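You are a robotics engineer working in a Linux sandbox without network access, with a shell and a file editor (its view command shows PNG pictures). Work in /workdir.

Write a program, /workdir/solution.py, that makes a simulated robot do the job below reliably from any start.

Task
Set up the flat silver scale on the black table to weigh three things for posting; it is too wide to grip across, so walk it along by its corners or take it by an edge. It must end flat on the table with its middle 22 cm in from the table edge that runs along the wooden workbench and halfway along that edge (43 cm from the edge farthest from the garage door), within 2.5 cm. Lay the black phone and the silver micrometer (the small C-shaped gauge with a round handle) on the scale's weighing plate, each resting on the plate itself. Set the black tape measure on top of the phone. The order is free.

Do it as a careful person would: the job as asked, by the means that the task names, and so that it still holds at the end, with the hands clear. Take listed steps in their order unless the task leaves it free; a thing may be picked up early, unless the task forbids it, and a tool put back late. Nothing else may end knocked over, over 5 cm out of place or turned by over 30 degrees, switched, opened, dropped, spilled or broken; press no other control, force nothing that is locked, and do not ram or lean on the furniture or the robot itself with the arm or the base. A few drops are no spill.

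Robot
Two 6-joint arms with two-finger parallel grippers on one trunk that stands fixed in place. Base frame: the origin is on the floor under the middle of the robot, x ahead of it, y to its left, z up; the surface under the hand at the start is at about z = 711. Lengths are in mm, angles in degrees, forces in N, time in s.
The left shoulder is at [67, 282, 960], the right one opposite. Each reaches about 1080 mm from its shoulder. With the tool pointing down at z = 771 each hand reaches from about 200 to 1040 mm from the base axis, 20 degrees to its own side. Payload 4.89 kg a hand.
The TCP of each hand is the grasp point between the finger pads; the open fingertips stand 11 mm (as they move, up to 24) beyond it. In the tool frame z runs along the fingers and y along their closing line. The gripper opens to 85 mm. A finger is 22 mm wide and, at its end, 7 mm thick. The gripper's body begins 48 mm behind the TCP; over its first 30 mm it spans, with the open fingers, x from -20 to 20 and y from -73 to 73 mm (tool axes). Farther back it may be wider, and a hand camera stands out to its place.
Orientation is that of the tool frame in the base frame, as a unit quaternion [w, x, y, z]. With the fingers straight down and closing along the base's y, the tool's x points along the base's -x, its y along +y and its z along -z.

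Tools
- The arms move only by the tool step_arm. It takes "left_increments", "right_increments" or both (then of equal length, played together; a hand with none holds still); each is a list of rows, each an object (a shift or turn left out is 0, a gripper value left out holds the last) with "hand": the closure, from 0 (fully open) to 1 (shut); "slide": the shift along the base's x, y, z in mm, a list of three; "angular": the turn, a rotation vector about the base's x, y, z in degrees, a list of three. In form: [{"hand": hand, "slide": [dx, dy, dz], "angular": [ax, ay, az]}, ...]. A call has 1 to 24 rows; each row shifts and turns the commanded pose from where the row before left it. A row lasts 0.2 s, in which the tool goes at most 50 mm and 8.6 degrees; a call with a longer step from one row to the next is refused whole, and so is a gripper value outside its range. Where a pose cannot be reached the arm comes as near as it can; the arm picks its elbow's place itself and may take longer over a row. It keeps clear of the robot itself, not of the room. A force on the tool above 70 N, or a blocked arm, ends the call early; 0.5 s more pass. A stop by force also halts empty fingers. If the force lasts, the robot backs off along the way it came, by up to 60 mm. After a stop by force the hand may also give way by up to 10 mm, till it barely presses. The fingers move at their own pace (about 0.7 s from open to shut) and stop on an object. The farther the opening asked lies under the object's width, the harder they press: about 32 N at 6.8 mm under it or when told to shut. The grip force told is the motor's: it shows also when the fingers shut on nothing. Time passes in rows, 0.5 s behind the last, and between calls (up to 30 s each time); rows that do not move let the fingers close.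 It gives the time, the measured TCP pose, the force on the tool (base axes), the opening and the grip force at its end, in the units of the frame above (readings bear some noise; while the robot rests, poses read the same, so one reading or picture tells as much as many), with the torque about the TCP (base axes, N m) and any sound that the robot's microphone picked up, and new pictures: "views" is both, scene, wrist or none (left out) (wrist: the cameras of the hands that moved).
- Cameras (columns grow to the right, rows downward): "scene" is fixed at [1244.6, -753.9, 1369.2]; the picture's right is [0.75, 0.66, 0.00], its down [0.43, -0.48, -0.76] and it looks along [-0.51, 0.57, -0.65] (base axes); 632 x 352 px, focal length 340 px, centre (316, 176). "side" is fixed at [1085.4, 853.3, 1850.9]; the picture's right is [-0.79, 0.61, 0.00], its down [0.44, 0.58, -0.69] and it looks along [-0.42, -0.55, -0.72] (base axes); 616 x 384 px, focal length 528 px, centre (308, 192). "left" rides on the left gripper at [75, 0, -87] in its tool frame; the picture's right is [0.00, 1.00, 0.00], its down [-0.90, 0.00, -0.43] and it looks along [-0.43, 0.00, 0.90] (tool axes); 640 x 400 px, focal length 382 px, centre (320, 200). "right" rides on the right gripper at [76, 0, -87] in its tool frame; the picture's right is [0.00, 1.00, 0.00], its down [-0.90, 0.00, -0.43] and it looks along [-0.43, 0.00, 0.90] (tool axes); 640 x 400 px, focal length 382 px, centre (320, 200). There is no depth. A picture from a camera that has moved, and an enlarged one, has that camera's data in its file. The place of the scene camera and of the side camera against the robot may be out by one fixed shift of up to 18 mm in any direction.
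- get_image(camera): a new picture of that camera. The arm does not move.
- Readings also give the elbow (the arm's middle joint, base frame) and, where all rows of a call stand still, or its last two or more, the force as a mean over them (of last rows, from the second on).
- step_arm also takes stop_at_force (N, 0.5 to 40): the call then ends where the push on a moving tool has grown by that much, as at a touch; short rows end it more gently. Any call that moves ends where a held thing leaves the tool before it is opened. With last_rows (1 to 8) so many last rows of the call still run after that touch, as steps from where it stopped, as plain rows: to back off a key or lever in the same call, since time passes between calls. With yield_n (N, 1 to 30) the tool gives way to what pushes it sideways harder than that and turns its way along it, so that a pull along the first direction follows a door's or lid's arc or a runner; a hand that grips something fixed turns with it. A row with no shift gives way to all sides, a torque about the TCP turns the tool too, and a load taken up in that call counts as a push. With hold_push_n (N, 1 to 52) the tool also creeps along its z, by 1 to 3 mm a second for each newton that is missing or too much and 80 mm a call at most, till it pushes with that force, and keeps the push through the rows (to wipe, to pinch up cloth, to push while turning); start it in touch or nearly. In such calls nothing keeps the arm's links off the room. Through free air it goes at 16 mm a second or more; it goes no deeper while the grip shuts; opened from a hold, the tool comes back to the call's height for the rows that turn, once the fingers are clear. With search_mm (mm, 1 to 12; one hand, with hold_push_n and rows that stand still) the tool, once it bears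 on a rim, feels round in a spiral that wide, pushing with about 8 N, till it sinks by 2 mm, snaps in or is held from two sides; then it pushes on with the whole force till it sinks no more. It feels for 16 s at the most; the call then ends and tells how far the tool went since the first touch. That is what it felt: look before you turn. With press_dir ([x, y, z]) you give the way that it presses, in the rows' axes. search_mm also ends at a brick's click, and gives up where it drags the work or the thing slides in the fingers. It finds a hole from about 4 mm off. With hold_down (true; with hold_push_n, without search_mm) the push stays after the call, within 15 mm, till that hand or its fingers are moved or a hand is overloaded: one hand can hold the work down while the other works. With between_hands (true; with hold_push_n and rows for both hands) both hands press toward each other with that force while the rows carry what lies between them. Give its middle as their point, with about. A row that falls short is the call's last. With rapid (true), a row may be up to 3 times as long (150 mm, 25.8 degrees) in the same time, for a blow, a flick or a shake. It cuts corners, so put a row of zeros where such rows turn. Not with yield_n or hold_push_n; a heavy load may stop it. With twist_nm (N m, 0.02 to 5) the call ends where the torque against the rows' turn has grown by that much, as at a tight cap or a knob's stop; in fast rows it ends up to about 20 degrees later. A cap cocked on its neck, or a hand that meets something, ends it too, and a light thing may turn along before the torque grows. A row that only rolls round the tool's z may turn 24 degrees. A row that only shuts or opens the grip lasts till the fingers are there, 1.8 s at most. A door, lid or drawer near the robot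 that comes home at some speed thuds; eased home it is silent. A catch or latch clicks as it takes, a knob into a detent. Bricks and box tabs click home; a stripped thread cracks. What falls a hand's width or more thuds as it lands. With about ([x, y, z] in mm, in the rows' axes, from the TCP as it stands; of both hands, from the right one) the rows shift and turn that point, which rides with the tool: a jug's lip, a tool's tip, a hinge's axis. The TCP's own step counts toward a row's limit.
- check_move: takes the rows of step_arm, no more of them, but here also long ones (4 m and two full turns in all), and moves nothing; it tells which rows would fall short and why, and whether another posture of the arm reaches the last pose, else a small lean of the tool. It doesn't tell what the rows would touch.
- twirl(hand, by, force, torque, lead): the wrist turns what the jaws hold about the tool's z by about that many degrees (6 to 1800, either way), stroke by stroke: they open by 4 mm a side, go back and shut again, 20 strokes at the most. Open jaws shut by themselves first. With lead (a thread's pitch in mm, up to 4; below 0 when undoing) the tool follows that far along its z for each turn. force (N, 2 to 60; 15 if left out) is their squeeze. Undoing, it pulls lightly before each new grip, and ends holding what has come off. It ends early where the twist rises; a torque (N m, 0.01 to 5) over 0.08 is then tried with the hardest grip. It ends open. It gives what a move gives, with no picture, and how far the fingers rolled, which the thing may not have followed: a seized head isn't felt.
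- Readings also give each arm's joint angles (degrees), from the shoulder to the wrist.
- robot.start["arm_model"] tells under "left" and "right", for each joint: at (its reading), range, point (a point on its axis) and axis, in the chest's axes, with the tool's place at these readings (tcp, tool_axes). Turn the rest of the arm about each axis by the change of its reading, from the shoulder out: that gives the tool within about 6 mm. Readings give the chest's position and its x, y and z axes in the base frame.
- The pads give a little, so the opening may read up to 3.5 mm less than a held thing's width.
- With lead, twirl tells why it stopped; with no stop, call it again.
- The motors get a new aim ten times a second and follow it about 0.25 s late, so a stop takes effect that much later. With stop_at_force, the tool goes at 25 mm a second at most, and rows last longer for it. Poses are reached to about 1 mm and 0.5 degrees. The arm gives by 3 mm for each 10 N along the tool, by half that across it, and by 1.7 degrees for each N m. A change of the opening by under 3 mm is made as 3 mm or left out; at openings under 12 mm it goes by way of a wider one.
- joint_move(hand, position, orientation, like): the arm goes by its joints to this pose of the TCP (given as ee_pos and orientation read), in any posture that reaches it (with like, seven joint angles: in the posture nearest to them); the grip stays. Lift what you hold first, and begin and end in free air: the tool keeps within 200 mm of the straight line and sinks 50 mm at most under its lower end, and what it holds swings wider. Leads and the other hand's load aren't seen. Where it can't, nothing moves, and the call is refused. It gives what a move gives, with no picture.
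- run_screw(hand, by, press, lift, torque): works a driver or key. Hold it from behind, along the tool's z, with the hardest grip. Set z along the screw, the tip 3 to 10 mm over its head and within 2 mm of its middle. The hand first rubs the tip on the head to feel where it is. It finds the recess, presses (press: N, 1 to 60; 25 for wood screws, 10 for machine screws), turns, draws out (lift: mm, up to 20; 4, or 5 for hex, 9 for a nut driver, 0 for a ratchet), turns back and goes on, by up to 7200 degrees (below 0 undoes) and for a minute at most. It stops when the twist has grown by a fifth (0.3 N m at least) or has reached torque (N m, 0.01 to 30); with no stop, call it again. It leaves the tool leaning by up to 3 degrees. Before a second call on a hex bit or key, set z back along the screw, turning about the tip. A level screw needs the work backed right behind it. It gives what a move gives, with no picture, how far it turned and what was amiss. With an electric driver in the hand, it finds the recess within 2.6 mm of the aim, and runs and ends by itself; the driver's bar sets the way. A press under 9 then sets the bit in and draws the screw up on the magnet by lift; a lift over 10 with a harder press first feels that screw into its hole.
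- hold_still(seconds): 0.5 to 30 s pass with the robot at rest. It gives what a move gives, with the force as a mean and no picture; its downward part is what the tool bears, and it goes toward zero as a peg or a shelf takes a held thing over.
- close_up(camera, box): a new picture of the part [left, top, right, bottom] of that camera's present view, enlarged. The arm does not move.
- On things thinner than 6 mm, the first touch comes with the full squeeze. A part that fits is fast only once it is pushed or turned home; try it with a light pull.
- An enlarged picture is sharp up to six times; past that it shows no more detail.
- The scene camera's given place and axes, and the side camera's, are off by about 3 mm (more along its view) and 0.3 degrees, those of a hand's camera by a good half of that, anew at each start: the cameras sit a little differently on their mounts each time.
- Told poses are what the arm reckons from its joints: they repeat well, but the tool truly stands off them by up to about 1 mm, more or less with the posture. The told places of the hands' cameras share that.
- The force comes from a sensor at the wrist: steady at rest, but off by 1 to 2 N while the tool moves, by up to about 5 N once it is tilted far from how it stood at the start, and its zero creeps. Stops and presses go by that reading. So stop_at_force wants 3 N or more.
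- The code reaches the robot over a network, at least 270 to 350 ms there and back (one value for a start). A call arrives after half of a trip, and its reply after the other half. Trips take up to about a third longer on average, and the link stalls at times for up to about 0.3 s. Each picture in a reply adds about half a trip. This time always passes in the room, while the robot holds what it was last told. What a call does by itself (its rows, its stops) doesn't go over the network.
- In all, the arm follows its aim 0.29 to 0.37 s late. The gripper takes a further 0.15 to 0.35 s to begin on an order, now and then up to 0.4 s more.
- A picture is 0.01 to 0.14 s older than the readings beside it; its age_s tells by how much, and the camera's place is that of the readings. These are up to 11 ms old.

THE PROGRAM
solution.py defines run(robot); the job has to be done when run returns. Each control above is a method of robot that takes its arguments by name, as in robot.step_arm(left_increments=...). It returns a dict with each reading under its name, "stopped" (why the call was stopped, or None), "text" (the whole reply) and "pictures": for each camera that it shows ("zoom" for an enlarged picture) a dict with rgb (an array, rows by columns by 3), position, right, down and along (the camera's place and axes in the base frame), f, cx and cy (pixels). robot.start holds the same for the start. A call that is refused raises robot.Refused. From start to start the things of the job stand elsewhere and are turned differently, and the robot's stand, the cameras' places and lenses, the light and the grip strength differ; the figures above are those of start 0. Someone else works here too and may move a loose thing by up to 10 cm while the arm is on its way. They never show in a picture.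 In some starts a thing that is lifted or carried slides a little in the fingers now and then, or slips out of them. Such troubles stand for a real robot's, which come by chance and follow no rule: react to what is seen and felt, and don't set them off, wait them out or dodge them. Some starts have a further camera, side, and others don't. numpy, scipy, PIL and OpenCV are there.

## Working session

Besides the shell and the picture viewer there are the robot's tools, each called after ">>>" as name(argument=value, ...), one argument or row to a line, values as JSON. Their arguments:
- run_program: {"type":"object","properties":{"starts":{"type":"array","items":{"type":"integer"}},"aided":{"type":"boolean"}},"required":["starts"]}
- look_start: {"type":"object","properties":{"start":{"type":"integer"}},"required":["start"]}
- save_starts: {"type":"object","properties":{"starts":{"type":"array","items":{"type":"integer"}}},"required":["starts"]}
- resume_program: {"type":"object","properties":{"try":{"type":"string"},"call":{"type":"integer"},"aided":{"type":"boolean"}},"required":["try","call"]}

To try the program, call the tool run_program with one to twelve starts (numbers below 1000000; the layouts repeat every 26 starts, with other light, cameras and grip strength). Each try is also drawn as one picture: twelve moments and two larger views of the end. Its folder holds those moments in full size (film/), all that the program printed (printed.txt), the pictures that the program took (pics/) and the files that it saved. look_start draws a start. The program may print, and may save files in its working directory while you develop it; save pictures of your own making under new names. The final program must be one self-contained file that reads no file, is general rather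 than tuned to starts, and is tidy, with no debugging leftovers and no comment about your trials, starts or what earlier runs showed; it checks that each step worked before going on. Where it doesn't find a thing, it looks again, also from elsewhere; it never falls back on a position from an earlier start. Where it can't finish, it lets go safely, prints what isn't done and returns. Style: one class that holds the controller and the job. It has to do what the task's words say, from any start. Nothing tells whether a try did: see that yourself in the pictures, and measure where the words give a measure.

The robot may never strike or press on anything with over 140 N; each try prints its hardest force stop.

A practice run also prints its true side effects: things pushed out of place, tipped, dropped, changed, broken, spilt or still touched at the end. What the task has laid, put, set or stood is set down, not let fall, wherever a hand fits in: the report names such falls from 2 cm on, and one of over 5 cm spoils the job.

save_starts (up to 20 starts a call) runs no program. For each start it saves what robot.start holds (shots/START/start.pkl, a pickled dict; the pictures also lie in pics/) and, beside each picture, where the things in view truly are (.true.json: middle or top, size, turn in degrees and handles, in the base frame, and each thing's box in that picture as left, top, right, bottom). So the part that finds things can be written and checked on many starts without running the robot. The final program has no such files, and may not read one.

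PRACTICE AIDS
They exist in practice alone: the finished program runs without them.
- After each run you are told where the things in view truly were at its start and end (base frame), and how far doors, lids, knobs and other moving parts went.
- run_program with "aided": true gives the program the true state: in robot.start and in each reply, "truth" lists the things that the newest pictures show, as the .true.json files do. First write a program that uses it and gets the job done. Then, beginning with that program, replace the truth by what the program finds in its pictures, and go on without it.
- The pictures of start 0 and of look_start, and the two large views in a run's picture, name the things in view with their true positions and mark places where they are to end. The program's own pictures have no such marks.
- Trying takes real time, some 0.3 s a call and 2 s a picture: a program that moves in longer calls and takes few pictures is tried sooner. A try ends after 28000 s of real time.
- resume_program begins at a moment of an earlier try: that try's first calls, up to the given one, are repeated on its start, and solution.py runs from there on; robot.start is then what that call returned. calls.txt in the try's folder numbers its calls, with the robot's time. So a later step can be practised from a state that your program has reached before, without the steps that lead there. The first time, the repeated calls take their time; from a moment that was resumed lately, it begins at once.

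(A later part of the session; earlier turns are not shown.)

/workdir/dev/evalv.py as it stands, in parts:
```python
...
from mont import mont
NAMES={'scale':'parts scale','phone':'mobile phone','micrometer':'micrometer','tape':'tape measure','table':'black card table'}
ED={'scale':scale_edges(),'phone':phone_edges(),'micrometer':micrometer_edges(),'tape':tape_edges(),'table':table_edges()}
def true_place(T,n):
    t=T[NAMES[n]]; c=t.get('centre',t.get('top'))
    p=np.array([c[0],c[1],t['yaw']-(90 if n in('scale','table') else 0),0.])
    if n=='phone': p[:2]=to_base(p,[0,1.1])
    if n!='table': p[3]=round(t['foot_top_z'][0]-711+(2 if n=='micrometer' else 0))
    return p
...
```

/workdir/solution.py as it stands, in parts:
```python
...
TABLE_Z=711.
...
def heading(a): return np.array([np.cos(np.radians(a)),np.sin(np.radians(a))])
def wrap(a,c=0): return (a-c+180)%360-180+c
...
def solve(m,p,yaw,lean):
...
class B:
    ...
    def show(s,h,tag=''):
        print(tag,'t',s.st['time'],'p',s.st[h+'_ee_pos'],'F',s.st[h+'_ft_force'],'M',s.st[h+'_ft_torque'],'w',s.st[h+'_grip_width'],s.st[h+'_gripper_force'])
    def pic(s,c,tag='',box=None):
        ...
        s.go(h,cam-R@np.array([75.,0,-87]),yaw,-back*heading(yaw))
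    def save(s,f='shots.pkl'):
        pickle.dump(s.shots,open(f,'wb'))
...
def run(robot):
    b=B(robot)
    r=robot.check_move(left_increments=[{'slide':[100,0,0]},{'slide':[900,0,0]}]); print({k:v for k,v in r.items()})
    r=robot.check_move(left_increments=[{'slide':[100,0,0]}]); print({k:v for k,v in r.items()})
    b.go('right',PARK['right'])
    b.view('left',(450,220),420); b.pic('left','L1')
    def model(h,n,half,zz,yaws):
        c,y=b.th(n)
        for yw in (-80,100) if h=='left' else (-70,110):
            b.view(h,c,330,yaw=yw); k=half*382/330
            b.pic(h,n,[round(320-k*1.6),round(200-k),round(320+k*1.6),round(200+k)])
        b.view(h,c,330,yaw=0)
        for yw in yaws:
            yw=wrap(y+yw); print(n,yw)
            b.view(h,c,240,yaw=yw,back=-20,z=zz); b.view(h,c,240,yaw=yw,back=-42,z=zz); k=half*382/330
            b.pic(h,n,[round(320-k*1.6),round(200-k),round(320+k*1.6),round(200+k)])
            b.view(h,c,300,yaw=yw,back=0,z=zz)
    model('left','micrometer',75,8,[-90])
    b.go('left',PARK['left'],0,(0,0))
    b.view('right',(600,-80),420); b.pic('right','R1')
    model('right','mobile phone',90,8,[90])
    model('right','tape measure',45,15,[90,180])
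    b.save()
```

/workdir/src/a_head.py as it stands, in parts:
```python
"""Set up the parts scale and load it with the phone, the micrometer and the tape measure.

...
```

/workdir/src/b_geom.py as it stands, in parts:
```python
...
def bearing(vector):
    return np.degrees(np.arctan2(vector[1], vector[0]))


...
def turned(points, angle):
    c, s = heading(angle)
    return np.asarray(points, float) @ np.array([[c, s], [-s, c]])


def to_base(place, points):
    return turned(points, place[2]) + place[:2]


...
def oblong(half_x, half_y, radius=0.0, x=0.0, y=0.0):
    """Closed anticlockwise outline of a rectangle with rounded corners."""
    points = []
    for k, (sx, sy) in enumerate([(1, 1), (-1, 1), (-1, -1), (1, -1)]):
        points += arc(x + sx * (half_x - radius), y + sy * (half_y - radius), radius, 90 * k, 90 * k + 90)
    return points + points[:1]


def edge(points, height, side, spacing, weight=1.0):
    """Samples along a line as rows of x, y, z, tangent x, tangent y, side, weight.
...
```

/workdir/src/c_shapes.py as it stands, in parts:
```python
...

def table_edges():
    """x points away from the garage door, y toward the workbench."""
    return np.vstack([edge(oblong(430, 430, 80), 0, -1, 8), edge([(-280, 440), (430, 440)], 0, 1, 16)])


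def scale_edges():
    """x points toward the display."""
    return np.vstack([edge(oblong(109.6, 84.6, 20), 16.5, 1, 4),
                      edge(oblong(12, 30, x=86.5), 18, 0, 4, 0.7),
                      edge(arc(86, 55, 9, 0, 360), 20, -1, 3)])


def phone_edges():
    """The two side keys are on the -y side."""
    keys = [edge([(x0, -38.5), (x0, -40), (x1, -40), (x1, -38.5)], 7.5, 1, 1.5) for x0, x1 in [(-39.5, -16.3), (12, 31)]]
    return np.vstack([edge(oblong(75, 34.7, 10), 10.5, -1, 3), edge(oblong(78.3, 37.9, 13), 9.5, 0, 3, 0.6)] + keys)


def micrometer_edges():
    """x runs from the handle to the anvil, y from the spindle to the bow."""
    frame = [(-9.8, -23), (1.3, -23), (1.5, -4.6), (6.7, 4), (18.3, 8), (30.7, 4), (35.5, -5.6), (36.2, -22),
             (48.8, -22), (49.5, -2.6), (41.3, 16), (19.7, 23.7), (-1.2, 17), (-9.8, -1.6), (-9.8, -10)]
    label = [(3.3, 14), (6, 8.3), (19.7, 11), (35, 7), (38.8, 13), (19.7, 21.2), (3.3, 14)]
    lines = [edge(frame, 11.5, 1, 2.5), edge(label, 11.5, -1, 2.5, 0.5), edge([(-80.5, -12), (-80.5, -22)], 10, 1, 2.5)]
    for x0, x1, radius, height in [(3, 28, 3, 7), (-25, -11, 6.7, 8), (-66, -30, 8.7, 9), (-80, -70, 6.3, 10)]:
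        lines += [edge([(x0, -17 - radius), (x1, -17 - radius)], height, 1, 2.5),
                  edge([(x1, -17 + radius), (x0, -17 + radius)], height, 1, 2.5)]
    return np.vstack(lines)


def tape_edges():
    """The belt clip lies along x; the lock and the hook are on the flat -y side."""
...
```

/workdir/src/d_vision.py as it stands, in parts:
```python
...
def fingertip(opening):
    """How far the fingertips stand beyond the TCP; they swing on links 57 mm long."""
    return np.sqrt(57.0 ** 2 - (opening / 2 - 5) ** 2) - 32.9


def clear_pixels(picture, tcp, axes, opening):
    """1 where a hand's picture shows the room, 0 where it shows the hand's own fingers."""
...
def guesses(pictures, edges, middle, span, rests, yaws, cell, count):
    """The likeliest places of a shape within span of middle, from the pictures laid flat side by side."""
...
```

View /tmp/m.png

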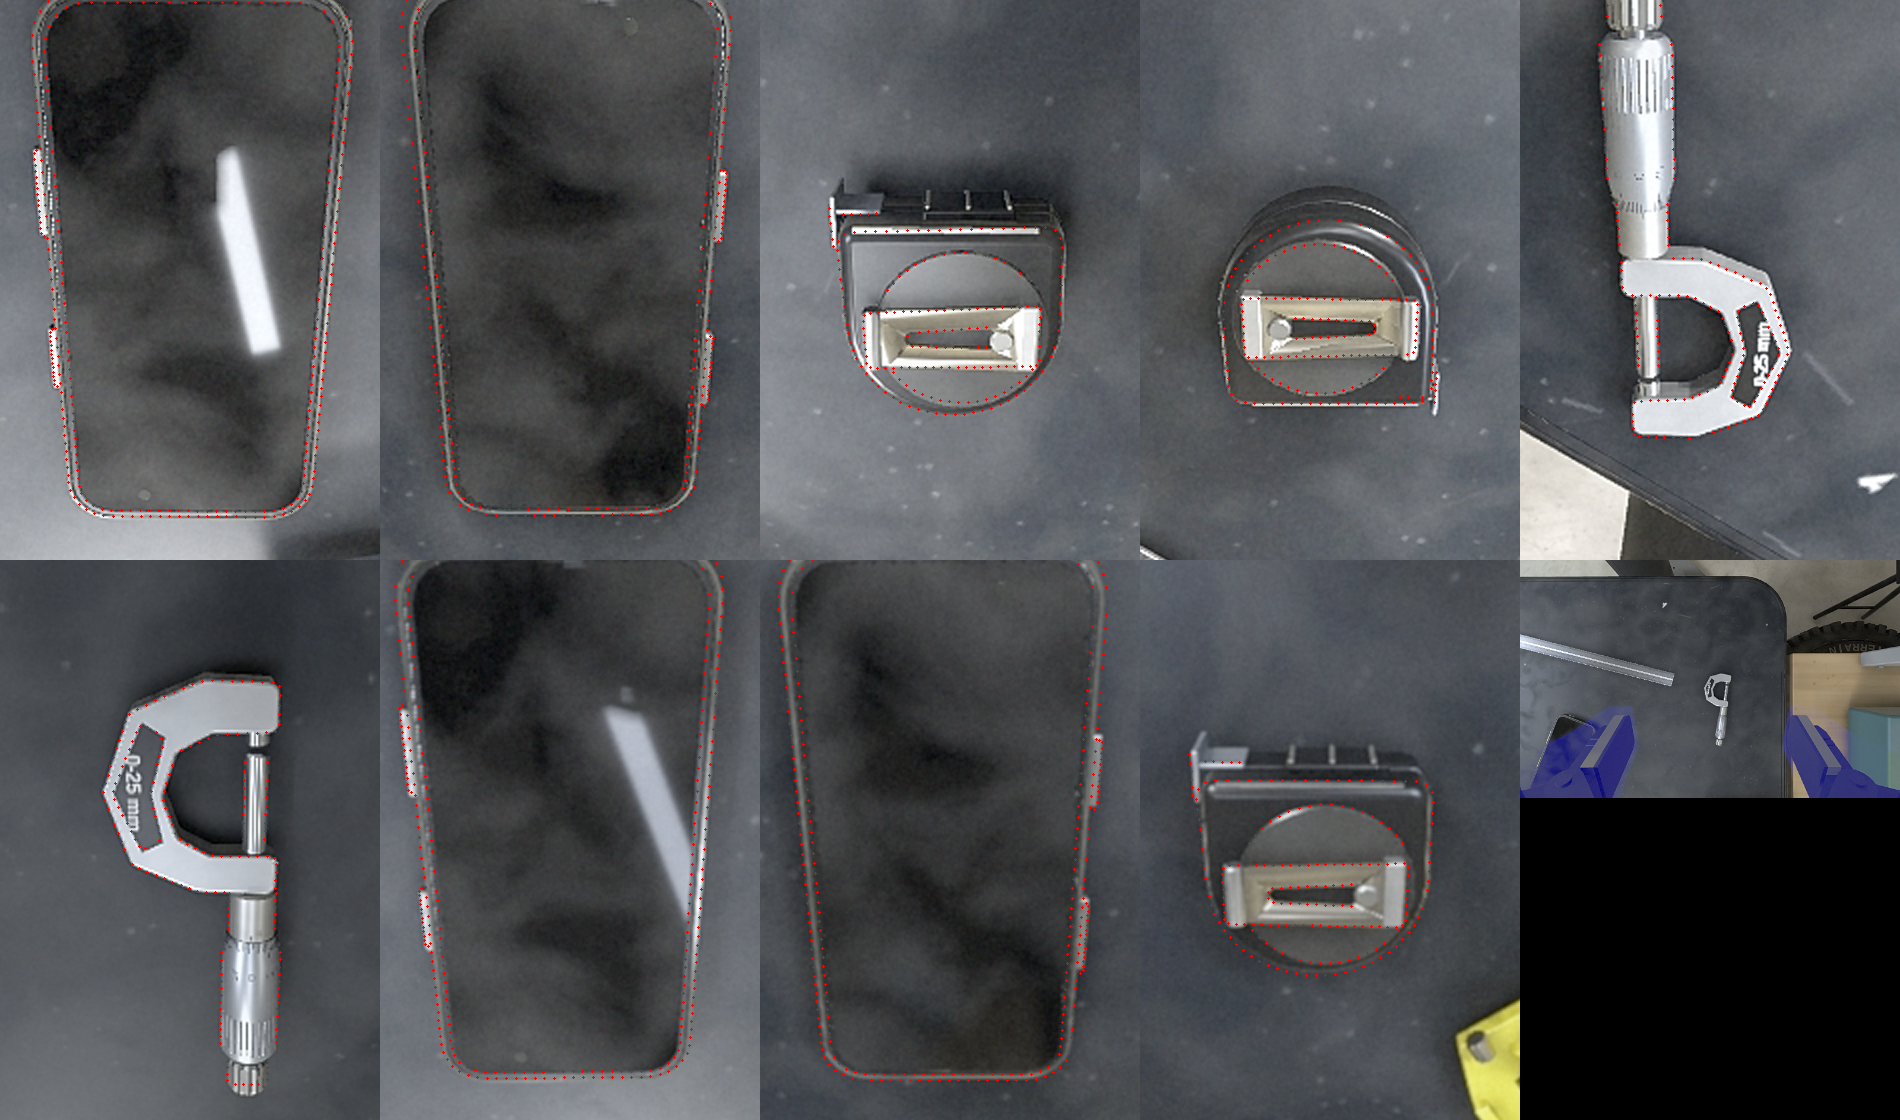

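```bash
cd /workdir; python3 - <<'E'
s=open('src/c_shapes.py').read()
old=s[s.index('def table_edges'):s.index('def scale_edges')]
new='''def table_edges():
    """x points away from the garage door, y toward the workbench, whose edge stands for the dark gap before it."""
    rim = (arc(-350, 350, 80, 90, 180) + arc(-350, -350, 80, 180, 270)
           + arc(350, -350, 80, 270, 360) + arc(350, 350, 80, 0, 60))
    return np.vstack([edge(rim, 0, -1, 8), edge([(-280, 440), (430, 440)], 0, 1, 8)])


'''
s=s.replace(old,new)
s+='''

# edges: what a camera sees of it; outline: the room it takes; top: its height; turn: step of the search in yaw;
# grip: the point between the fingers; closing: their line; width: what they shut on; tips: their height on it.
THINGS = {
    "table": dict(edges=table_edges()),
    "scale": dict(edges=scale_edges(), outline=oblong(110, 85, 20), top=18, turn=3, match=0.45),
    "phone": dict(edges=phone_edges(), outline=oblong(78.5, 39, 13, y=-1), top=11, turn=3, match=0.42,
                  grip=(-2.1, 0), closing=90, width=76, tips=1.5),
    "micrometer": dict(edges=micrometer_edges(), top=18, turn=3, match=0.42,
                       outline=[(-81, -24), (-66, -26), (49, -23), (50, -2), (42, 16), (20, 24), (-2, 17), (-81, -10)],
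                       grip=(19.8, 4.5), closing=0, width=59, tips=1.5),
    "tape": dict(edges=tape_edges(), outline=oblong(28, 29, 4, 2, -3), top=33, turn=6, match=0.42,
                 grip=(1, -3), closing=0, width=54, tips=6),
}
LOOSE = ("phone", "micrometer", "tape")
'''
open('src/c_shapes.py','w').write(s)
E
cat > src/e_arm.py <<'E'


# ------------------------------------------------------------------ kinematics

def tool_axes(yaw, lean=(0, 0)):
    """Fingers down, the camera looking along yaw, then tipped so that the fingers point along the vector lean."""
    tip = Rotation.from_rotvec([lean[1], -lean[0], 0], degrees=True)
    return (tip * Rotation.from_euler("z", yaw, degrees=True)).as_matrix() @ np.diag([-1.0, 1, -1])


def forward(arm, angles):
    """The TCP, the tool's axes and the Jacobian (lengths in units of 300 mm) at these joint angles."""
    turn, shift, axes, points = np.eye(3), np.zeros(3), [], []
    steps = Rotation.from_rotvec(arm["axis"] * (angles - arm["at"])[:, None], degrees=True).as_matrix()
    for axis, point, step in zip(arm["axis"], arm["point"], steps):
        axes.append(turn @ axis)
        points.append(turn @ point + shift)
        shift, turn = shift + turn @ (point - step @ point), turn @ step
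    tcp = turn @ arm["tcp"] + shift
    return tcp, turn @ arm["tool_axes"].T, np.hstack([np.cross(axes, tcp - points) / 300, axes]).T


def joint_room(arm, position, yaw, lean=(0, 0)):
    """Degrees left to the nearest joint stop at this pose, below 0 where it is out of reach."""
    angles = arm["at"].copy()
    swing = bearing(position - arm["point"][0]) - bearing(arm["tcp"] - arm["point"][0])
    angles[0] += swing * arm["axis"][0, 2]
    angles[6] += (yaw - swing) * arm["axis"][6, 2]
    wanted = tool_axes(yaw, lean)
    for _ in range(30):
        tcp, axes, jacobian = forward(arm, angles)
        error = np.r_[(position - tcp) / 300, Rotation.from_matrix(wanted @ axes.T).as_rotvec()]
        if np.abs(error).max() < 1e-3:
            room = np.minimum(angles - arm["range"][:, 0], arm["range"][:, 1] - angles)
            return room[arm["axis"].any(1)].min()
        step = np.degrees(jacobian.T @ np.linalg.solve(jacobian @ jacobian.T + 1e-3 * np.eye(6), error))
        angles += step * min(1, 20 / np.abs(step).max())
    return -1.0


def above(spot, height):
    return np.array([spot[0], spot[1], TABLE_Z + height])


def hull(points):
    return cv2.convexHull(np.array(points, np.float32))[:, 0]


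def depth_in(polygon, point):
    """How far inside a convex polygon a point lies, below 0 outside."""
    return cv2.pointPolygonTest(polygon, (float(point[0]), float(point[1])), True)


def gap(one, other):
    """Distance between two convex polygons, below 0 where they overlap."""
    return -depth_in(hull((np.array(one)[:, None] - other).reshape(-1, 2)), (0, 0))


def footprint(name, place):
    return to_base(place, THINGS[name]["outline"])
E
cat > src/f_job.py <<'E'


# ------------------------------------------------------------------ the job

OPEN = 85.0
TRAVEL_HEIGHT = 130
CARRY_HEIGHT = 41
PARKED = {"left": (420, 520), "right": (420, -420)}
SURVEY = [("left", (380, 220)), ("left", (620, 220)), ("left", (890, 220)), ("right", (560, -80)), ("right", (780, -60))]
GOAL_ON_TABLE = (430 - 430, 430 - 220)
ON_PLATE = {"phone": (-18, -33), "micrometer": (-3, 43)}
RIM_LEAN = 35
RIM_OPENING = 30


class Weighing:
    def __init__(self, robot):
        self.robot = robot
        self.readings = robot.start
        self.arms = {}
        for hand, model in robot.start["arm_model"].items():
            arm = self.arms[hand] = {key: np.array(value, float) for key, value in model.items()}
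            arm["point"] += robot.start["chest position"]
            arm["tcp"] += robot.start["chest position"]
        self.camera_shift = {}
        self.places = {}

    # -------------------------------------------------------------- controller

    def pose(self, hand):
        w, x, y, z = self.readings[hand + "_orientation"]
        return np.array(self.readings[hand + "_ee_pos"]), Rotation.from_quat([x, y, z, w]).as_matrix()

    def attitude(self, hand):
        """The tool's yaw, counted on through whole turns of the wrist, and its lean."""
        axes, arm = self.pose(hand)[1], self.arms[hand]
        lean = np.degrees(np.arccos(min(1, -axes[2, 2]))) * heading(bearing(axes[:, 2]))
        turns = (self.readings[hand + "_joint angles"] - arm["at"]) * arm["axis"][:, 2]
        return wrap(-bearing((tool_axes(0, lean).T @ axes)[:, 0]), turns[0] + turns[6]), lean

    def opening(self, hand):
        return self.readings[hand + "_grip_width"]

    def rows(self, hand, position, yaw, lean, pace):
        start, axes = self.pose(hand)
        yaw0, lean0 = self.attitude(hand)
        turn, tip = (0 if yaw is None else yaw - yaw0), (0 if lean is None else lean - lean0)
        count = int(max(np.linalg.norm(position - start) / pace, (abs(turn) + np.linalg.norm(tip)) / 8.3)) + 1
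        rows = []
        for share in np.arange(1, count + 1) / count:
            before, axes = axes, tool_axes(yaw0 + share * turn, lean0 + share * tip)
            rows.append({"slide": ((position - start) / count).tolist(),
                         "angular": Rotation.from_matrix(axes @ before.T).as_rotvec(degrees=True).tolist()})
        return rows

    def play(self, hand, rows, **options):
        for k in range(0, len(rows), 24):
            self.readings = self.robot.step_arm(**{hand + "_increments": rows[k:k + 24]}, **options)
            if self.readings["stopped"]:
                break
        return self.readings["stopped"]

    def move(self, hand, position, yaw=None, lean=None, pace=45):
        """A straight move that has to arrive; pace is the length of a row."""
        stopped = self.play(hand, self.rows(hand, position, yaw, lean, pace))
        if stopped or np.linalg.norm(self.pose(hand)[0] - position) > 6:
            raise RuntimeError(f"the {hand} hand did not arrive: {stopped or 'out of reach'}")

    def feel(self, hand, position, yaw=None, lean=None, pace=1, force=5):
        """A slow move that ends at a touch; tells whether it did."""
        return bool(self.play(hand, self.rows(hand, position, yaw, lean, pace), stop_at_force=force))

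    def set_opening(self, hand, width):
        self.play(hand, [{"hand": float(np.clip(1 - width / OPEN, 0, 1))}, {}])

    def rise(self, hand, height=TRAVEL_HEIGHT):
        position = self.pose(hand)[0]
        if position[2] < TABLE_Z + height - 5:
            self.move(hand, above(position, height))

    def park(self, hand):
        if np.linalg.norm(self.pose(hand)[0] - above(PARKED[hand], 350)) > 10:
            self.rise(hand)
            self.move(hand, above(PARKED[hand], 350), 0, np.zeros(2))

    def travel(self, hand, position, yaw, lean=np.zeros(2)):
        """Bring a hand to a pose from above, with the other hand out of the way."""
        self.park("left" if hand == "right" else "right")
        self.rise(hand)
        self.move(hand, np.maximum(position, [-np.inf, -np.inf, TABLE_Z + TRAVEL_HEIGHT]), yaw, lean)
        if position[2] < TABLE_Z + TRAVEL_HEIGHT:
            self.move(hand, position, yaw, lean, pace=25)

    def room(self, hand, position, yaw, lean=(0, 0)):
        return joint_room(self.arms[hand], position, yaw, lean)

    # -------------------------------------------------------------- looking

    def picture(self, hand):
        self.play(hand, [{}])
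        picture = dict(self.robot.get_image(camera=hand)["pictures"][hand], slopes={})
        tcp, axes = self.pose(hand)
        picture["clear"] = clear_pixels(picture, tcp, axes, self.opening(hand))
        picture["position"] = picture["position"] + axes @ self.camera_shift.get(hand, np.zeros(3))
        return picture

    def view(self, hand, spot, distance=420):
        """A picture of a spot on the table from as nearly straight above as the arm reaches."""
        for back in (25, 12, 0, -12, -25):
            axes = tool_axes(0, (-back, 0))
            position = above(spot, 0) - axes @ (distance * np.array([-0.43, 0, 0.9]) + [75, 0, -87])
            if self.room(hand, position, 0, (-back, 0)) > 12:
                if self.opening(hand) < OPEN - 3:
                    self.rise(hand)
                    self.set_opening(hand, OPEN)
                self.travel(hand, position, 0, np.array([-back, 0]))
                return self.picture(hand)
        raise RuntimeError(f"the {hand} camera cannot be brought over {np.round(spot)}")

    def supports(self, name):
        """What a thing may rest on, the highest first, as (name, height of its top)."""
        below = {"scale": [], "phone": ["scale"]}.get(name, ["phone", "scale"])
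        return [(other, self.places[other][3] + THINGS[other]["top"]) for other in below if other in self.places]

    def rest_height(self, name, spot):
        for other, height in self.supports(name):
            if depth_in(hull(footprint(other, self.places[other])), spot) > 0:
                return height
        return 0

    def find(self, name, pictures, middle, span, yaws=None):
        """Search the pictures for a thing within span of middle; note its place and tell whether it was found."""
        thing = THINGS[name]
        yaws = np.arange(0, 360, thing["turn"]) if yaws is None else yaws
        searches = [(middle, span, 0)]
        searches += [(self.places[other], 100, height) for other, height in self.supports(name)
                     if np.abs(self.places[other][:2] - middle[:2]).max() < span + 100]
        fits = []
        for centre, reach, height in searches:
            for guess in guesses(pictures, thing["edges"], centre, reach, height, yaws, 2.0, 3):
                for flip in (0, 180) if name in ("scale", "phone") else (0,):
                    place, match, share = fit(pictures, thing["edges"], guess + [0, 0, flip, 0])
                    if share > 0.6 and self.rest_height(name, place) == height:
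                        fits.append((match * np.sqrt(share), place))
        match, place = max(fits, key=lambda f: f[0], default=(0, None))
        self.last_match = match
        if match > thing["match"]:
            self.places[name] = place
        return match > thing["match"]

    def survey(self):
        pictures = [self.view(hand, spot, 420 if spot[0] < 700 else 460) for hand, spot in SURVEY]
        middle = np.mean([spot for _, spot in SURVEY], 0)
        edges = THINGS["table"]["edges"]
        fits = [fit(pictures, edges, g) for g in guesses(pictures, edges, middle, 400, 0, np.arange(-15, 16), 5.0, 2)]
        self.places["table"] = max(fits, key=lambda f: f[1])[0]
        for name in ("scale",) + LOOSE:
            if not self.find(name, pictures, self.places["table"], 450):
                raise RuntimeError(f"the {name} was not found")

    def locate(self, name, hand):
        picture = self.view(hand, self.places[name][:2], 350)
        if not self.find(name, [picture], self.places[name], 150):
            self.survey()

    # -------------------------------------------------------------- the scale

    def goal(self):
        return to_base(self.places["table"], GOAL_ON_TABLE)

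    def rim_pose(self, point, outward):
        """The pose that has one fingertip under the plate's rim and the other over it."""
        inward = -heading(outward)
        return above(point - 1.5 * inward, 32), wrap(outward + 270, 0), RIM_LEAN * inward

    def plan_drag(self, place, target):
        """The cheapest hold on the rim by which the scale slides straight to the target, or None."""
        way = target - place[:2]
        along = way / np.linalg.norm(way)
        holds = [((-110, y), 180) for y in range(-54, 55, 6)]
        holds += [((x, side * 85), side * 90) for x in range(-78, 43, 6) for side in (-1, 1)]
        holds += [((-90, side * 65) + 20 * heading(side * a), side * a) for a in (120, 135, 150) for side in (-1, 1)]
        options = []
        for point, outward in holds:
            lever, outward = turned(point, place[2]), outward + place[2]
            twist = abs(lever[0] * along[1] - lever[1] * along[0])
            cost = twist + (30 + np.linalg.norm(way)) * (lever @ along < 0) + 5 * (outward % 90 > 1)
            options.append((cost, place[:2] + lever, outward))
        for cost, point, outward in sorted(options, key=lambda o: o[0]):
            position, yaw, lean = self.rim_pose(point, outward)
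            for hand in ("left", "right"):
                for turn in sorted({wrap(yaw), wrap(yaw + 180)}, key=abs):
                    if min(self.room(hand, p, turn, lean) for p in (position, position + np.r_[way, 0])) > 10:
                        return cost, hand, position, turn, lean

    def move_scale(self):
        place, target = self.places["scale"], self.goal()
        cost, hand, position, yaw, lean = self.plan_drag(place, target)
        print('drag', round(cost), hand, position.round(), yaw, lean.round())
        back = np.r_[-lean / RIM_LEAN, 0]
        self.travel(hand, position + 17 * back + [0, 0, 60], yaw, lean)
        self.set_opening(hand, RIM_OPENING)
        self.move(hand, position + 17 * back + [0, 0, 20], yaw, lean)
        if self.feel(hand, position + 17 * back + [0, 0, 4], yaw, lean, pace=4):
            raise RuntimeError("something lies where the finger has to go")
        if not self.feel(hand, position + 17 * back - [0, 0, 7], yaw, lean):
            raise RuntimeError("the table was not felt")
        position[2] = self.pose(hand)[0][2] + 1.2
        self.move(hand, position + 17 * back, yaw, lean)
        self.move(hand, position, yaw, lean, pace=3)
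        self.set_opening(hand, 0)
        print('rim', position.round(1), self.opening(hand), self.readings[hand + '_ft_force'])
        way = np.r_[target - place[:2], 0]
        stopped = self.opening(hand) < 7 or self.play(hand, self.rows(hand, self.pose(hand)[0] + way, yaw, lean, 10))
        print('dragged', stopped, self.opening(hand), self.readings[hand + '_ft_force'])
        self.set_opening(hand, RIM_OPENING)
        self.move(hand, self.pose(hand)[0] + 20 * back + [0, 0, 1], pace=6)
        self.rise(hand)
        self.places["scale"] = np.r_[target, place[2:]]
        self.locate("scale", "left")

    # -------------------------------------------------------------- the loose things

    def grip_pose(self, name, place, yaw):
        """TCP and yaw that grip a thing lying at place, with the yaw nearest to the given one."""
        thing = THINGS[name]
        position = above(to_base(place, thing["grip"]), place[3] + thing["tips"] + fingertip(thing["width"]))
        return position, yaw + wrap(2 * (place[2] + thing["closing"] + 90 - yaw)) / 2

    def targets(self, name):
        if name == "tape":
            phone = self.places["phone"]
            return [np.r_[phone[:2], self.places["tape"][2] + turn, phone[3] + THINGS["phone"]["top"]]
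                    for turn in (0, 90, -90)]
        scale = self.places["scale"]
        turns = (0, 180) if name == "phone" else (180,)
        spot = ON_PLATE[name] if name == "phone" else (-33, 43)
        return [np.r_[to_base(scale, spot), scale[2] + turn, THINGS["scale"]["top"]] for turn in turns]

    def plan_transfer(self, name):
        """The hand, the yaw to grip with, the target and the turn on the way that suit the arms best."""
        place, options = self.places[name], []
        for hand in ("left", "right"):
            for target in self.targets(name):
                for near in (-180, 0, 180):
                    start, yaw = self.grip_pose(name, place, near)
                    for turn in wrap(target[2] - place[2]) + np.array([0, -360, 360]):
                        if abs(yaw + turn) > 260 or abs(turn) > 270:
                            continue
                        end = self.grip_pose(name, target, yaw + turn)[0]
                        room = min(self.room(hand, p + [0, 0, up], y) for p, y in [(start, yaw), (end, yaw + turn)]
                                   for up in (0, 100))
                        if room > 3:
                            far = np.linalg.norm(start[:2] - PARKED[hand])
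                            options.append((abs(turn) + abs(yaw) / 2 + far - 5 * min(room, 25), hand, yaw, target, turn))
        if not options:
            raise RuntimeError(f"no hand reaches the {name} and its place")
        return min(options, key=lambda o: o[0])[1:]

    def hover(self, name, hand, yaw):
        """Stand just above a thing and find it again in the hand's picture."""
        place = self.places[name]
        position, yaw = self.grip_pose(name, place, yaw)
        self.travel(hand, above(position, place[3] + THINGS[name]["top"] + 42), yaw)
        picture = self.picture(hand)
        if not self.find(name, [picture], place, 40, place[2] + np.arange(-12, 13, 3)):
            self.locate(name, hand)
            return False
        return np.linalg.norm(self.places[name][:2] - place[:2]) < 10

    def calibrate(self, name, hand, yaw):
        """Look at a thing from the opposite side too: half the difference is the camera's error on its mount."""
        position, yaw = self.grip_pose(name, self.places[name], yaw)
        other = max((yaw - 180, yaw + 180), key=lambda y: self.room(hand, position, y))
        if self.room(hand, position, other) < 3:
            return self.hover(name, hand, yaw)
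        if not self.hover(name, hand, other):
            return False
        first = self.places[name]
        if not self.hover(name, hand, yaw):
            return False
        error = np.r_[first[:2] - self.places[name][:2], 0] / 2
        self.camera_shift[hand] = self.pose(hand)[1].T @ error
        self.places[name][:2] += error[:2]
        print('shift', hand, self.camera_shift[hand].round(1))
        return True

    def transfer(self, name):
        thing = THINGS[name]
        hand, yaw, target, turn = self.plan_transfer(name)
        print('transfer', name, hand, round(yaw), round(turn))
        if not (self.hover if hand in self.camera_shift else self.calibrate)(name, hand, yaw):
            print('not where expected')
            return
        place = self.places[name]
        position, yaw = self.grip_pose(name, place, yaw)
        wide = min(OPEN, thing["width"] + 12)
        self.move(hand, above(position, place[3] + thing["top"] + 28), yaw, np.zeros(2))
        self.set_opening(hand, wide)
        if self.feel(hand, position, yaw, np.zeros(2), pace=3, force=6):
            raise RuntimeError(f"a finger touched on the way down to the {name}")
        self.set_opening(hand, 0)
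        print('grip', self.opening(hand), self.readings[hand + '_gripper_force'], (self.pose(hand)[0] - position).round(1))
        if abs(self.opening(hand) - thing["width"] + 1.5) > 4:
            raise RuntimeError(f"the fingers did not shut on the {name}")
        end, end_yaw = self.grip_pose(name, target, yaw + turn)
        self.move(hand, position + [0, 0, CARRY_HEIGHT - place[3]], pace=10)
        self.held(hand, 'lifted')
        self.move(hand, end + [0, 0, CARRY_HEIGHT - target[3]], end_yaw, np.zeros(2), pace=20)
        self.held(hand, 'carried')
        touched = self.feel(hand, end + [0, 0, 3], pace=3) or self.feel(hand, end - [0, 0, 6])
        print('set', touched, (self.pose(hand)[0] - end).round(1), self.opening(hand))
        self.set_opening(hand, wide)
        self.move(hand, self.pose(hand)[0] + [0, 0, 40], pace=10)
        self.places[name] = target
        self.locate(name, hand)

    def held(self, hand, tag):
        pass

    def is_done(self, name):
        place = self.places[name]
        if name == "scale":
            return np.linalg.norm(place[:2] - self.goal()) < 9
        return place[3] > 0 and np.linalg.norm(place[:2] - self.targets(name)[0][:2]) < 15

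    def run(self):
        self.survey()
        self.locate("scale", "left")
        for _ in range(14):
            name = next((n for n in ("scale",) + LOOSE if not self.is_done(n)), None)
            if name is None:
                break
            try:
                self.move_scale() if name == "scale" else self.transfer(name)
            except RuntimeError as trouble:
                print("Setback:", trouble)
                for hand in self.arms:
                    if self.pose(hand)[0][2] < TABLE_Z + 200:
                        self.set_opening(hand, OPEN if name != "scale" else RIM_OPENING)
                        self.rise(hand)
                self.survey()
        for hand in self.arms:
            self.park(hand)


def run(robot):
    Weighing(robot).run()
E
cat > dev/log.py <<'E'


# ---- development logging
import pickle, sys
NAMES={'scale':'parts scale','phone':'mobile phone','micrometer':'micrometer','tape':'tape measure','table':'black card table'}
def true_place(T,n):
    t=T.get(NAMES[n])
    if not t: return np.full(4,np.nan)
    c=t.get('centre',t.get('top'))
    p=np.array([c[0],c[1],t['yaw']-(90 if n in('scale','table') else 0),0.])
    if n=='phone': p[:2]=to_base(p,[0,1.1])
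    if n!='table': p[3]=round(t['foot_top_z'][0]-711+(2 if n=='micrometer' else 0))
    return p
class Spy:
    def __init__(s,r): s._r=r; s.start=r.start; s.Refused=r.Refused; s.T={}; s.n=0; s.see(r.start)
    def see(s,r):
        for t in r.get('truth',[]) or []: s.T[t['name']]=t
    def __getattr__(s,k):
        def f(**kw):
            r=getattr(s._r,k)(**kw); s.n+=1; s.see(r); return r
        return f
class Logged(Weighing):
    shots=[]
    def picture(s,hand):
        p=super().picture(hand)
        s.shots.append(dict(tag=sys._getframe(1).f_code.co_name+'<'+sys._getframe(2).f_code.co_name,cam=hand,call=s.robot.n,pic={k:v for k,v in p.items() if k not in('slopes','clear')},pose=s.pose(hand),w=s.opening(hand),truth=dict(s.robot.T),places={k:v.copy() for k,v in s.places.items()},finds=[]))
        return p
    def find(s,name,pictures,*a,**k):
        ok=super().find(name,pictures,*a,**k)
        tp=true_place(s.robot.T,name); e=s.places.get(name,tp)-tp; e[2]=wrap(e[2])
        s.shots[-1]['finds'].append((name,ok,s.places.get(name,tp).copy(),len(pictures)))
        print(f'  [{s.robot.n}] #{len(s.shots)-1}',sys._getframe(1).f_code.co_name,name,ok,round(s.last_match,2),'at',s.places.get(name,tp).round(),'err',e.round(1))
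        return ok
    def held(s,hand,tag):
        s.picture(hand); s.shots[-1]['tag']=tag
        print('  ',tag,s.opening(hand),s.readings[hand+'_ft_force'],s.readings[hand+'_ft_torque'],[(n,s.robot.T[NAMES[n]]['centre'],s.robot.T[NAMES[n]]['tilt']) for n in LOOSE if NAMES[n] in s.robot.T and s.robot.T[NAMES[n]]['foot_top_z'][1]>755])
def run(robot):
    import io,contextlib
    j=Logged(Spy(robot))
    with open('log.txt','w') as f, contextlib.redirect_stdout(f):
        try: j.run()
        finally:
            print('table',j.places.get('table'),true_place(j.robot.T,'table'))
            pickle.dump(j.shots,open('shots.pkl','wb'))
E
cat > mk.sh <<'E'
#!/bin/bash
cd /workdir; cat src/*.py > solution.py; for f in "$@"; do cat dev/$f.py >> solution.py; done; python3 -c "import runpy; runpy.run_path('solution.py')"
E
chmod +x mk.sh; ./mk.sh log
```

```text
(no output)
```

>>> run_program(
  starts=[0,15],
  aided=true,
)

```text
start 0: the program ran to its end; ended at 485 s after 239 calls; force stops 0; side effects: none; picture: runs/010_start0/film.png
truly, at the start (base frame, mm): parts scale middle [790.0, 198.0, 720.0], turned 90.0 degrees; black card table top [666.0, -66.0, 711.0], turned 90.0 degrees; mobile phone middle [673.0, -37.0, 716.0], turned 13.0 degrees; parts scale pan top [772.0, 198.0, 729.0], turned 90.0 degrees; micrometer middle [336.0, 311.0, 718.0], turned 109.0 degrees; tape measure middle [522.0, -50.0, 728.0], turned -158.0 degrees; tape hook middle [499.0, -33.0, 725.0], slid to -0.0 (shut 0.0, open 210.0); tape lock slide middle [515.0, -23.0, 725.0], slid to 0.0 (shut 0.0, open 6.0); phone volume key middle [654.0, -81.0, 717.0], slid to -0.0 (shut 0.0, open 1.0); phone power key middle [703.0, -70.0, 717.0], slid to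 -0.0 (shut 0.0, open 1.0); micrometer thimble middle [367.0, 274.0, 720.0], turned to 1441.2 degrees (shut 0.0, open 18000.0); yellow square head middle [388.0, -190.0, 721.0], slid to -0.0 (shut -20.0, open 301.0); combination square middle [381.0, -40.0, 717.0], turned 76.0 degrees; test supply middle [563.0, 540.0, 763.0], turned 90.0 degrees; test supply power key middle [645.0, 576.0, 738.0], slid to -0.0 (shut 0.0, open 2.0); test supply plug middle [417.0, 670.0, 811.0], turned 90.0 degrees
truly, at the end (base frame, mm): parts scale middle [669.0, 143.0, 720.0], turned 92.0 degrees; black card table top [666.0, -66.0, 711.0], turned 90.0 degrees; mobile phone middle [653.0, 108.0, 734.0], turned 2.0 degrees; parts scale pan top [651.0, 143.0, 729.0], turned 92.0 degrees; micrometer middle [633.0, 185.0, 736.0], turned 180.0 degrees; tape measure middle [650.0, 106.0, 756.0], turned -158.0 degrees; short bush bracket middle [377.0, -419.0, 780.0], turned to 0.0 degrees (shut 0.0, open 45.0); test supply plug middle [417.0, 670.0, 811.0], turned 90.0 degrees; test supply middle [563.0, 540.0, 763.0], turned 90.0 degrees; blue bleed nipple cap middle [627.0, -470.0, 788.0], turned 99.0 degrees; test supply cord middle [447.0, 643.0, 731.0]; far sway bar arm middle [284.0, -544.0, 753.0], turned to -0.1 degrees (shut 0.0, open 25.0); test supply power key middle [645.0, 576.0, 738.0], slid to -0.0 (shut 0.0, open 2.0); yellow square head middle [388.0, -190.0, 721.0], slid to -0.0 (shut -20.0, open 301.0); square lock nut middle [379.0, -179.0, 724.0], turned to 180.0 degrees (shut 0.0, open 180.0)
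truly, parts that move: tape hook slides from 0 (shut) to 210 (open) mm: -0 at the start, -0 to -0 on the way, -0 at the end; tape lock slide slides from 0 (shut) to 6 (open) mm: 0 at the start, 0 to 0 on the way, 0 at the end; phone volume key slides from 0 (shut) to 1 (open) mm: -0 at the start, -0 to -0 on the way, -0 at the end; phone power key slides from 0 (shut) to 1 (open) mm: -0 at the start, -0 to -0 on the way, -0 at the end; micrometer thimble turns from 0 (shut) to 18000 (open) degrees: 1441.2 at the start, 1436.9 to 1441.2 on the way, 1436.9 at the end; yellow square head slides from -20 (shut) to 301 (open) mm: -0 at the start, -0 to -0 on the way, -0 at the end; test supply power key slides from 0 (shut) to 2 (open) mm: -0 at the start, -0 to -0 on the way, -0 at the end; short bush bracket turns from 0 (shut) to 45 (open) degrees: 0 at the start, 0 to 0 on the way, 0 at the end

start 15: the program crashed; ended at 27 s after 17 calls; force stops 0; side effects: none; picture: runs/010_start15/film.png
truly, at the start (base frame, mm): parts scale middle [1067.0, 293.0, 720.0], turned 90.0 degrees; black card table top [716.0, -16.0, 711.0], turned 90.0 degrees; mobile phone middle [785.0, -19.0, 716.0], turned -155.0 degrees; parts scale pan top [1049.0, 293.0, 729.0], turned 90.0 degrees; micrometer middle [471.0, 297.0, 718.0], turned 170.0 degrees; tape measure middle [572.0, -8.0, 728.0], turned -39.0 degrees; tape hook middle [568.0, -36.0, 725.0], slid to -0.0 (shut 0.0, open 210.0); micrometer spindle middle [471.0, 315.0, 718.0], slid to 2.0 (shut 0.0, open 25.0); tape lock slide middle [552.0, -27.0, 725.0], slid to 0.0 (shut 0.0, open 6.0); micrometer thimble middle [519.0, 306.0, 720.0], turned to 1441.2 degrees (shut 0.0, open 18000.0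); micrometer ratchet middle [546.0, 301.0, 721.0], turned to 0.0 degrees (shut 0.0, open 360.0); yellow square head middle [438.0, -140.0, 721.0], slid to -0.0 (shut -20.0, open 301.0); test supply middle [613.0, 590.0, 763.0], turned 90.0 degrees; combination square middle [431.0, 10.0, 717.0], turned 76.0 degrees; phone power key middle [748.0, 7.0, 717.0], slid to -0.0 (shut 0.0, open 1.0); test supply plug middle [467.0, 720.0, 811.0], turned 90.0 degrees
truly, at the end (base frame, mm): parts scale middle [1067.0, 293.0, 720.0], turned 90.0 degrees; black card table top [716.0, -16.0, 711.0], turned 90.0 degrees; mobile phone middle [785.0, -19.0, 716.0], turned -155.0 degrees; parts scale pan top [1049.0, 293.0, 729.0], turned 90.0 degrees; micrometer middle [471.0, 297.0, 718.0], turned 170.0 degrees; tape measure middle [572.0, -8.0, 728.0], turned -39.0 degrees; test supply plug middle [467.0, 720.0, 811.0], turned 90.0 degrees; phone power key middle [748.0, 7.0, 717.0], slid to -0.0 (shut 0.0, open 1.0); phone volume key middle [794.0, 28.0, 717.0], slid to -0.0 (shut 0.0, open 1.0); test supply middle [613.0, 590.0, 763.0], turned 90.0 degrees; tape hook middle [568.0, -36.0, 725.0], slid to -0.0 (shut 0.0, open 210.0); test supply cord middle [497.0, 693.0, 731.0]; loom connector middle [928.0, -270.0, 802.0], turned to -1.1 degrees (shut -15.0, open 60.0); micrometer thimble middle [519.0, 306.0, 720.0], turned to 1441.2 degrees (shut 0.0, open 18000.0); sway bar middle [868.0, -440.0, 757.0], turned 99.0 degrees; caliper slider middle [1003.0, -97.0, 719.0], slid to 55.0 (shut 0.0, open 150.0)
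truly, parts that move: tape hook slides from 0 (shut) to 210 (open) mm: -0 at the start, -0 to -0 on the way, -0 at the end; micrometer spindle slides from 0 (shut) to 25 (open) mm: 2 at the start, 2 to 2 on the way, 2 at the end; tape lock slide slides from 0 (shut) to 6 (open) mm: 0 at the start, 0 to 0 on the way, 0 at the end; micrometer thimble turns from 0 (shut) to 18000 (open) degrees: 1441.2 at the start, 1441.2 to 1441.2 on the way, 1441.2 at the end; micrometer ratchet turns from 0 (shut) to 360 (open) degrees: 0 at the start, 0 to 0 on the way, 0 at the end; yellow square head slides from -20 (shut) to 301 (open) mm: -0 at the start, -0 to -0 on the way, -0 at the end; phone power key slides from 0 (shut) to 1 (open) mm: -0 at the start, -0 to -0 on the way, -0 at the end; short bush bracket turns from 0 (shut) to 45 (open) degrees: 0 at the start, 0 to 0 on the way, 0 at the end
Traceback (most recent call last):
  File "solution.py", line 691, in run
    try: j.run()
         ~~~~~^^
  File "solution.py", line 630, in run
    self.survey()
    ~~~~~~~~~~~^^
  File "solution.py", line 461, in survey
    raise RuntimeError(f"the {name} was not found")
RuntimeError: the scale was not found
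```

```bash
cd /workdir; tail -n 60 runs/010_*/log.txt | cut -c1-170
```

```text
==> runs/010_start0/log.txt <==
  [38] #6 locate scale True 0.86 at [669. 144.   0.   0.] err [-1.6 -1.1 -0.7  0. ]
transfer phone right 13 -12
  [43] #7 hover phone True 0.5 at [675. -38. 373.   0.] err [ 2.3 -1.6 -0.5  0. ]
  [48] #8 hover phone True 0.54 at [671. -37. 373.   0.] err [-2.  -1.2 -0.2  0. ]
shift right [-2.1 -0.7  0. ]
grip 76.8 31.7 [-0.1 -0.  -0.1]
   lifted 76.8 [-0.4, 0.4, -1.7] [-0.05, -0.03, -0.02] [('phone', [673.0, -37.0, 757.0], 1)]
   carried 76.8 [-0.5, -0.3, -2.0] [0.06, -0.04, -0.01] [('phone', [655.0, 112.0, 757.0], 0)]
set True [ 0.4 -0.2  0.1] 76.8
  [66] #11 locate phone False 0.41 at [652. 111. 180.  18.] err [  -4.5   -1.3 -179.7    0. ]
  [83] #16 survey scale True 0.71 at [670. 143.   1.   0.] err [-1.4 -2.2 -0.2  0. ]
  [83] #16 survey phone True 0.49 at [655. 109.   0.  18.] err [-1.  -3.5  0.1  0. ]
  [83] #16 survey micrometer True 0.7 at [335. 310. 109.   0.] err [-0.6 -0.6  0.4  0. ]
  [83] #16 survey tape True 0.45 at [521. -53. 202.   0.] err [-0.6 -2.6 -0.4  0. ]
transfer micrometer left 19 71
  [88] #17 hover micrometer True 0.65 at [336. 310. 108.   0.] err [-0.2 -1.  -1.   0. ]
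  [93] #18 hover micrometer True 0.66 at [335. 310. 110.   0.] err [-0.5 -0.6  1.4  0. ]
shift left [-0.1 -0.2 -0. ]
grip 0.0 21.7 [ 1.2 -0.4 15.2]
Setback: the fingers did not shut on the micrometer
  [115] #23 survey scale True 0.74 at [670. 143.   1.   0.] err [-1.4 -2.2 -0.3  0. ]
  [115] #23 survey phone True 0.48 at [655. 109.   0.  18.] err [-0.6 -3.3  0.2  0. ]
  [115] #23 survey micrometer True 0.67 at [328. 336. 108.   0.] err [ 0.3 -1.2 -0.5  1. ]
  [115] #23 survey tape True 0.46 at [522. -53. 202.   0.] err [-0.5 -2.6 -0.4  0. ]
drag 2 left [559.  99. 743.] -89.2981327453573 [35.  0.]
rim [558.6  99.5 742.7] 13.7 [-5.1, 1.1, 1.5]
dragged None 12.3 [3.3, 2.6, 1.2]
  [133] #24 locate scale True 0.84 at [668. 142.   1.   0.] err [-0.9 -0.7 -0.6  0. ]
transfer micrometer right 18 74
Setback: the right hand did not arrive: out of reach
  [153] #29 survey scale True 0.74 at [668. 141.   2.   0.] err [-1.5 -1.6 -0.2  0. ]
  [153] #29 survey phone True 0.48 at [666. 108.   2.  18.] err [-1.1 -4.3 -0.2  0. ]
  [153] #29 survey micrometer True 0.67 at [328. 336. 108.   0.] err [ 0.4 -1.3 -0.2  1. ]
  [153] #29 survey tape True 0.45 at [521. -53. 202.   0.] err [-0.5 -2.6 -0.   0. ]
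transfer phone left 2 0
  [158] #30 hover phone True 0.42 at [666. 110.   2.  18.] err [-1.3 -1.9 -0.4  0. ]
grip 76.8 31.3 [-0.8  0.1 -0.7]
   lifted 76.8 [0.1, 0.4, -2.0] [-0.03, 0.01, 0.02] [('phone', [668.0, 111.0, 758.0], 0)]
   carried 76.8 [-0.6, 0.0, -2.6] [0.0, -0.07, 0.01] [('phone', [653.0, 109.0, 758.0], 0)]
set True [ 0.3 -0.3 -0.7] 76.8
  [176] #33 locate phone False 0.4 at [651. 108.   2.  18.] err [-2.4 -1.3 -0.2  0. ]
  [192] #38 survey scale True 0.74 at [668. 141.   2.   0.] err [-1.3 -1.6 -0.2  0. ]
  [192] #38 survey phone True 0.49 at [652. 105.   2.  18.] err [-1.3 -4.3 -0.5  0. ]
  [192] #38 survey micrometer True 0.67 at [329. 336. 107.   0.] err [ 0.6 -1.1 -0.6  1. ]
  [192] #38 survey tape True 0.46 at [522. -53. 202.   0.] err [-0.3 -2.8 -0.4  0. ]
transfer micrometer right 17 74
  [196] #39 hover micrometer True 0.59 at [328. 337. 110.   0.] err [0.1 0.3 2.1 1. ]
grip 59.7 31.4 [ 0.1 -0.1 -0.2]
   lifted 59.7 [0.1, 0.0, -2.5] [0.03, 0.07, -0.02] [('micrometer', [328.0, 337.0, 759.0], 4)]
   carried 59.7 [-0.7, -0.3, -2.1] [0.02, -0.04, -0.01] [('micrometer', [633.0, 184.0, 759.0], 4)]
set True [0.3 0.6 1.3] 59.7
  [215] #42 locate micrometer True 0.42 at [633. 185. 181.  18.] err [-0.2 -0.1  1.2  0. ]
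transfer tape right -68 0
  [219] #43 hover tape True 0.55 at [523. -51. 200.   0.] err [ 0.9 -0.7 -1.5  0. ]
grip 56.0 31.3 [ 0.1 -0.4  0.8]
   lifted 56.0 [-0.5, 0.3, -2.3] [-0.05, -0.05, -0.02] [('tape', [521.0, -50.0, 767.0], 0)]
   carried 56.0 [-1.1, 0.2, -1.4] [-0.03, -0.14, -0.03] [('tape', [650.0, 105.0, 768.0], 0)]
set True [-0.3  0.3  0.2] 56.0
  [238] #46 locate tape True 0.52 at [651. 104. 203.  29.] err [ 0.9 -1.8  0.6  0. ]
table [ 6.63175531e+02 -6.71928206e+01 -2.34048672e-01  0.00000000e+00] [666. -66.   0.   0.]

==> runs/010_start15/log.txt <==
  [17] #4 survey scale False 0.38 at [1067.  293.    0.    0.] err [0. 0. 0. 0.]
table [ 7.14531517e+02 -1.99122347e+01 -1.89769144e-02  0.00000000e+00] [716. -16.   0.   0.]
```

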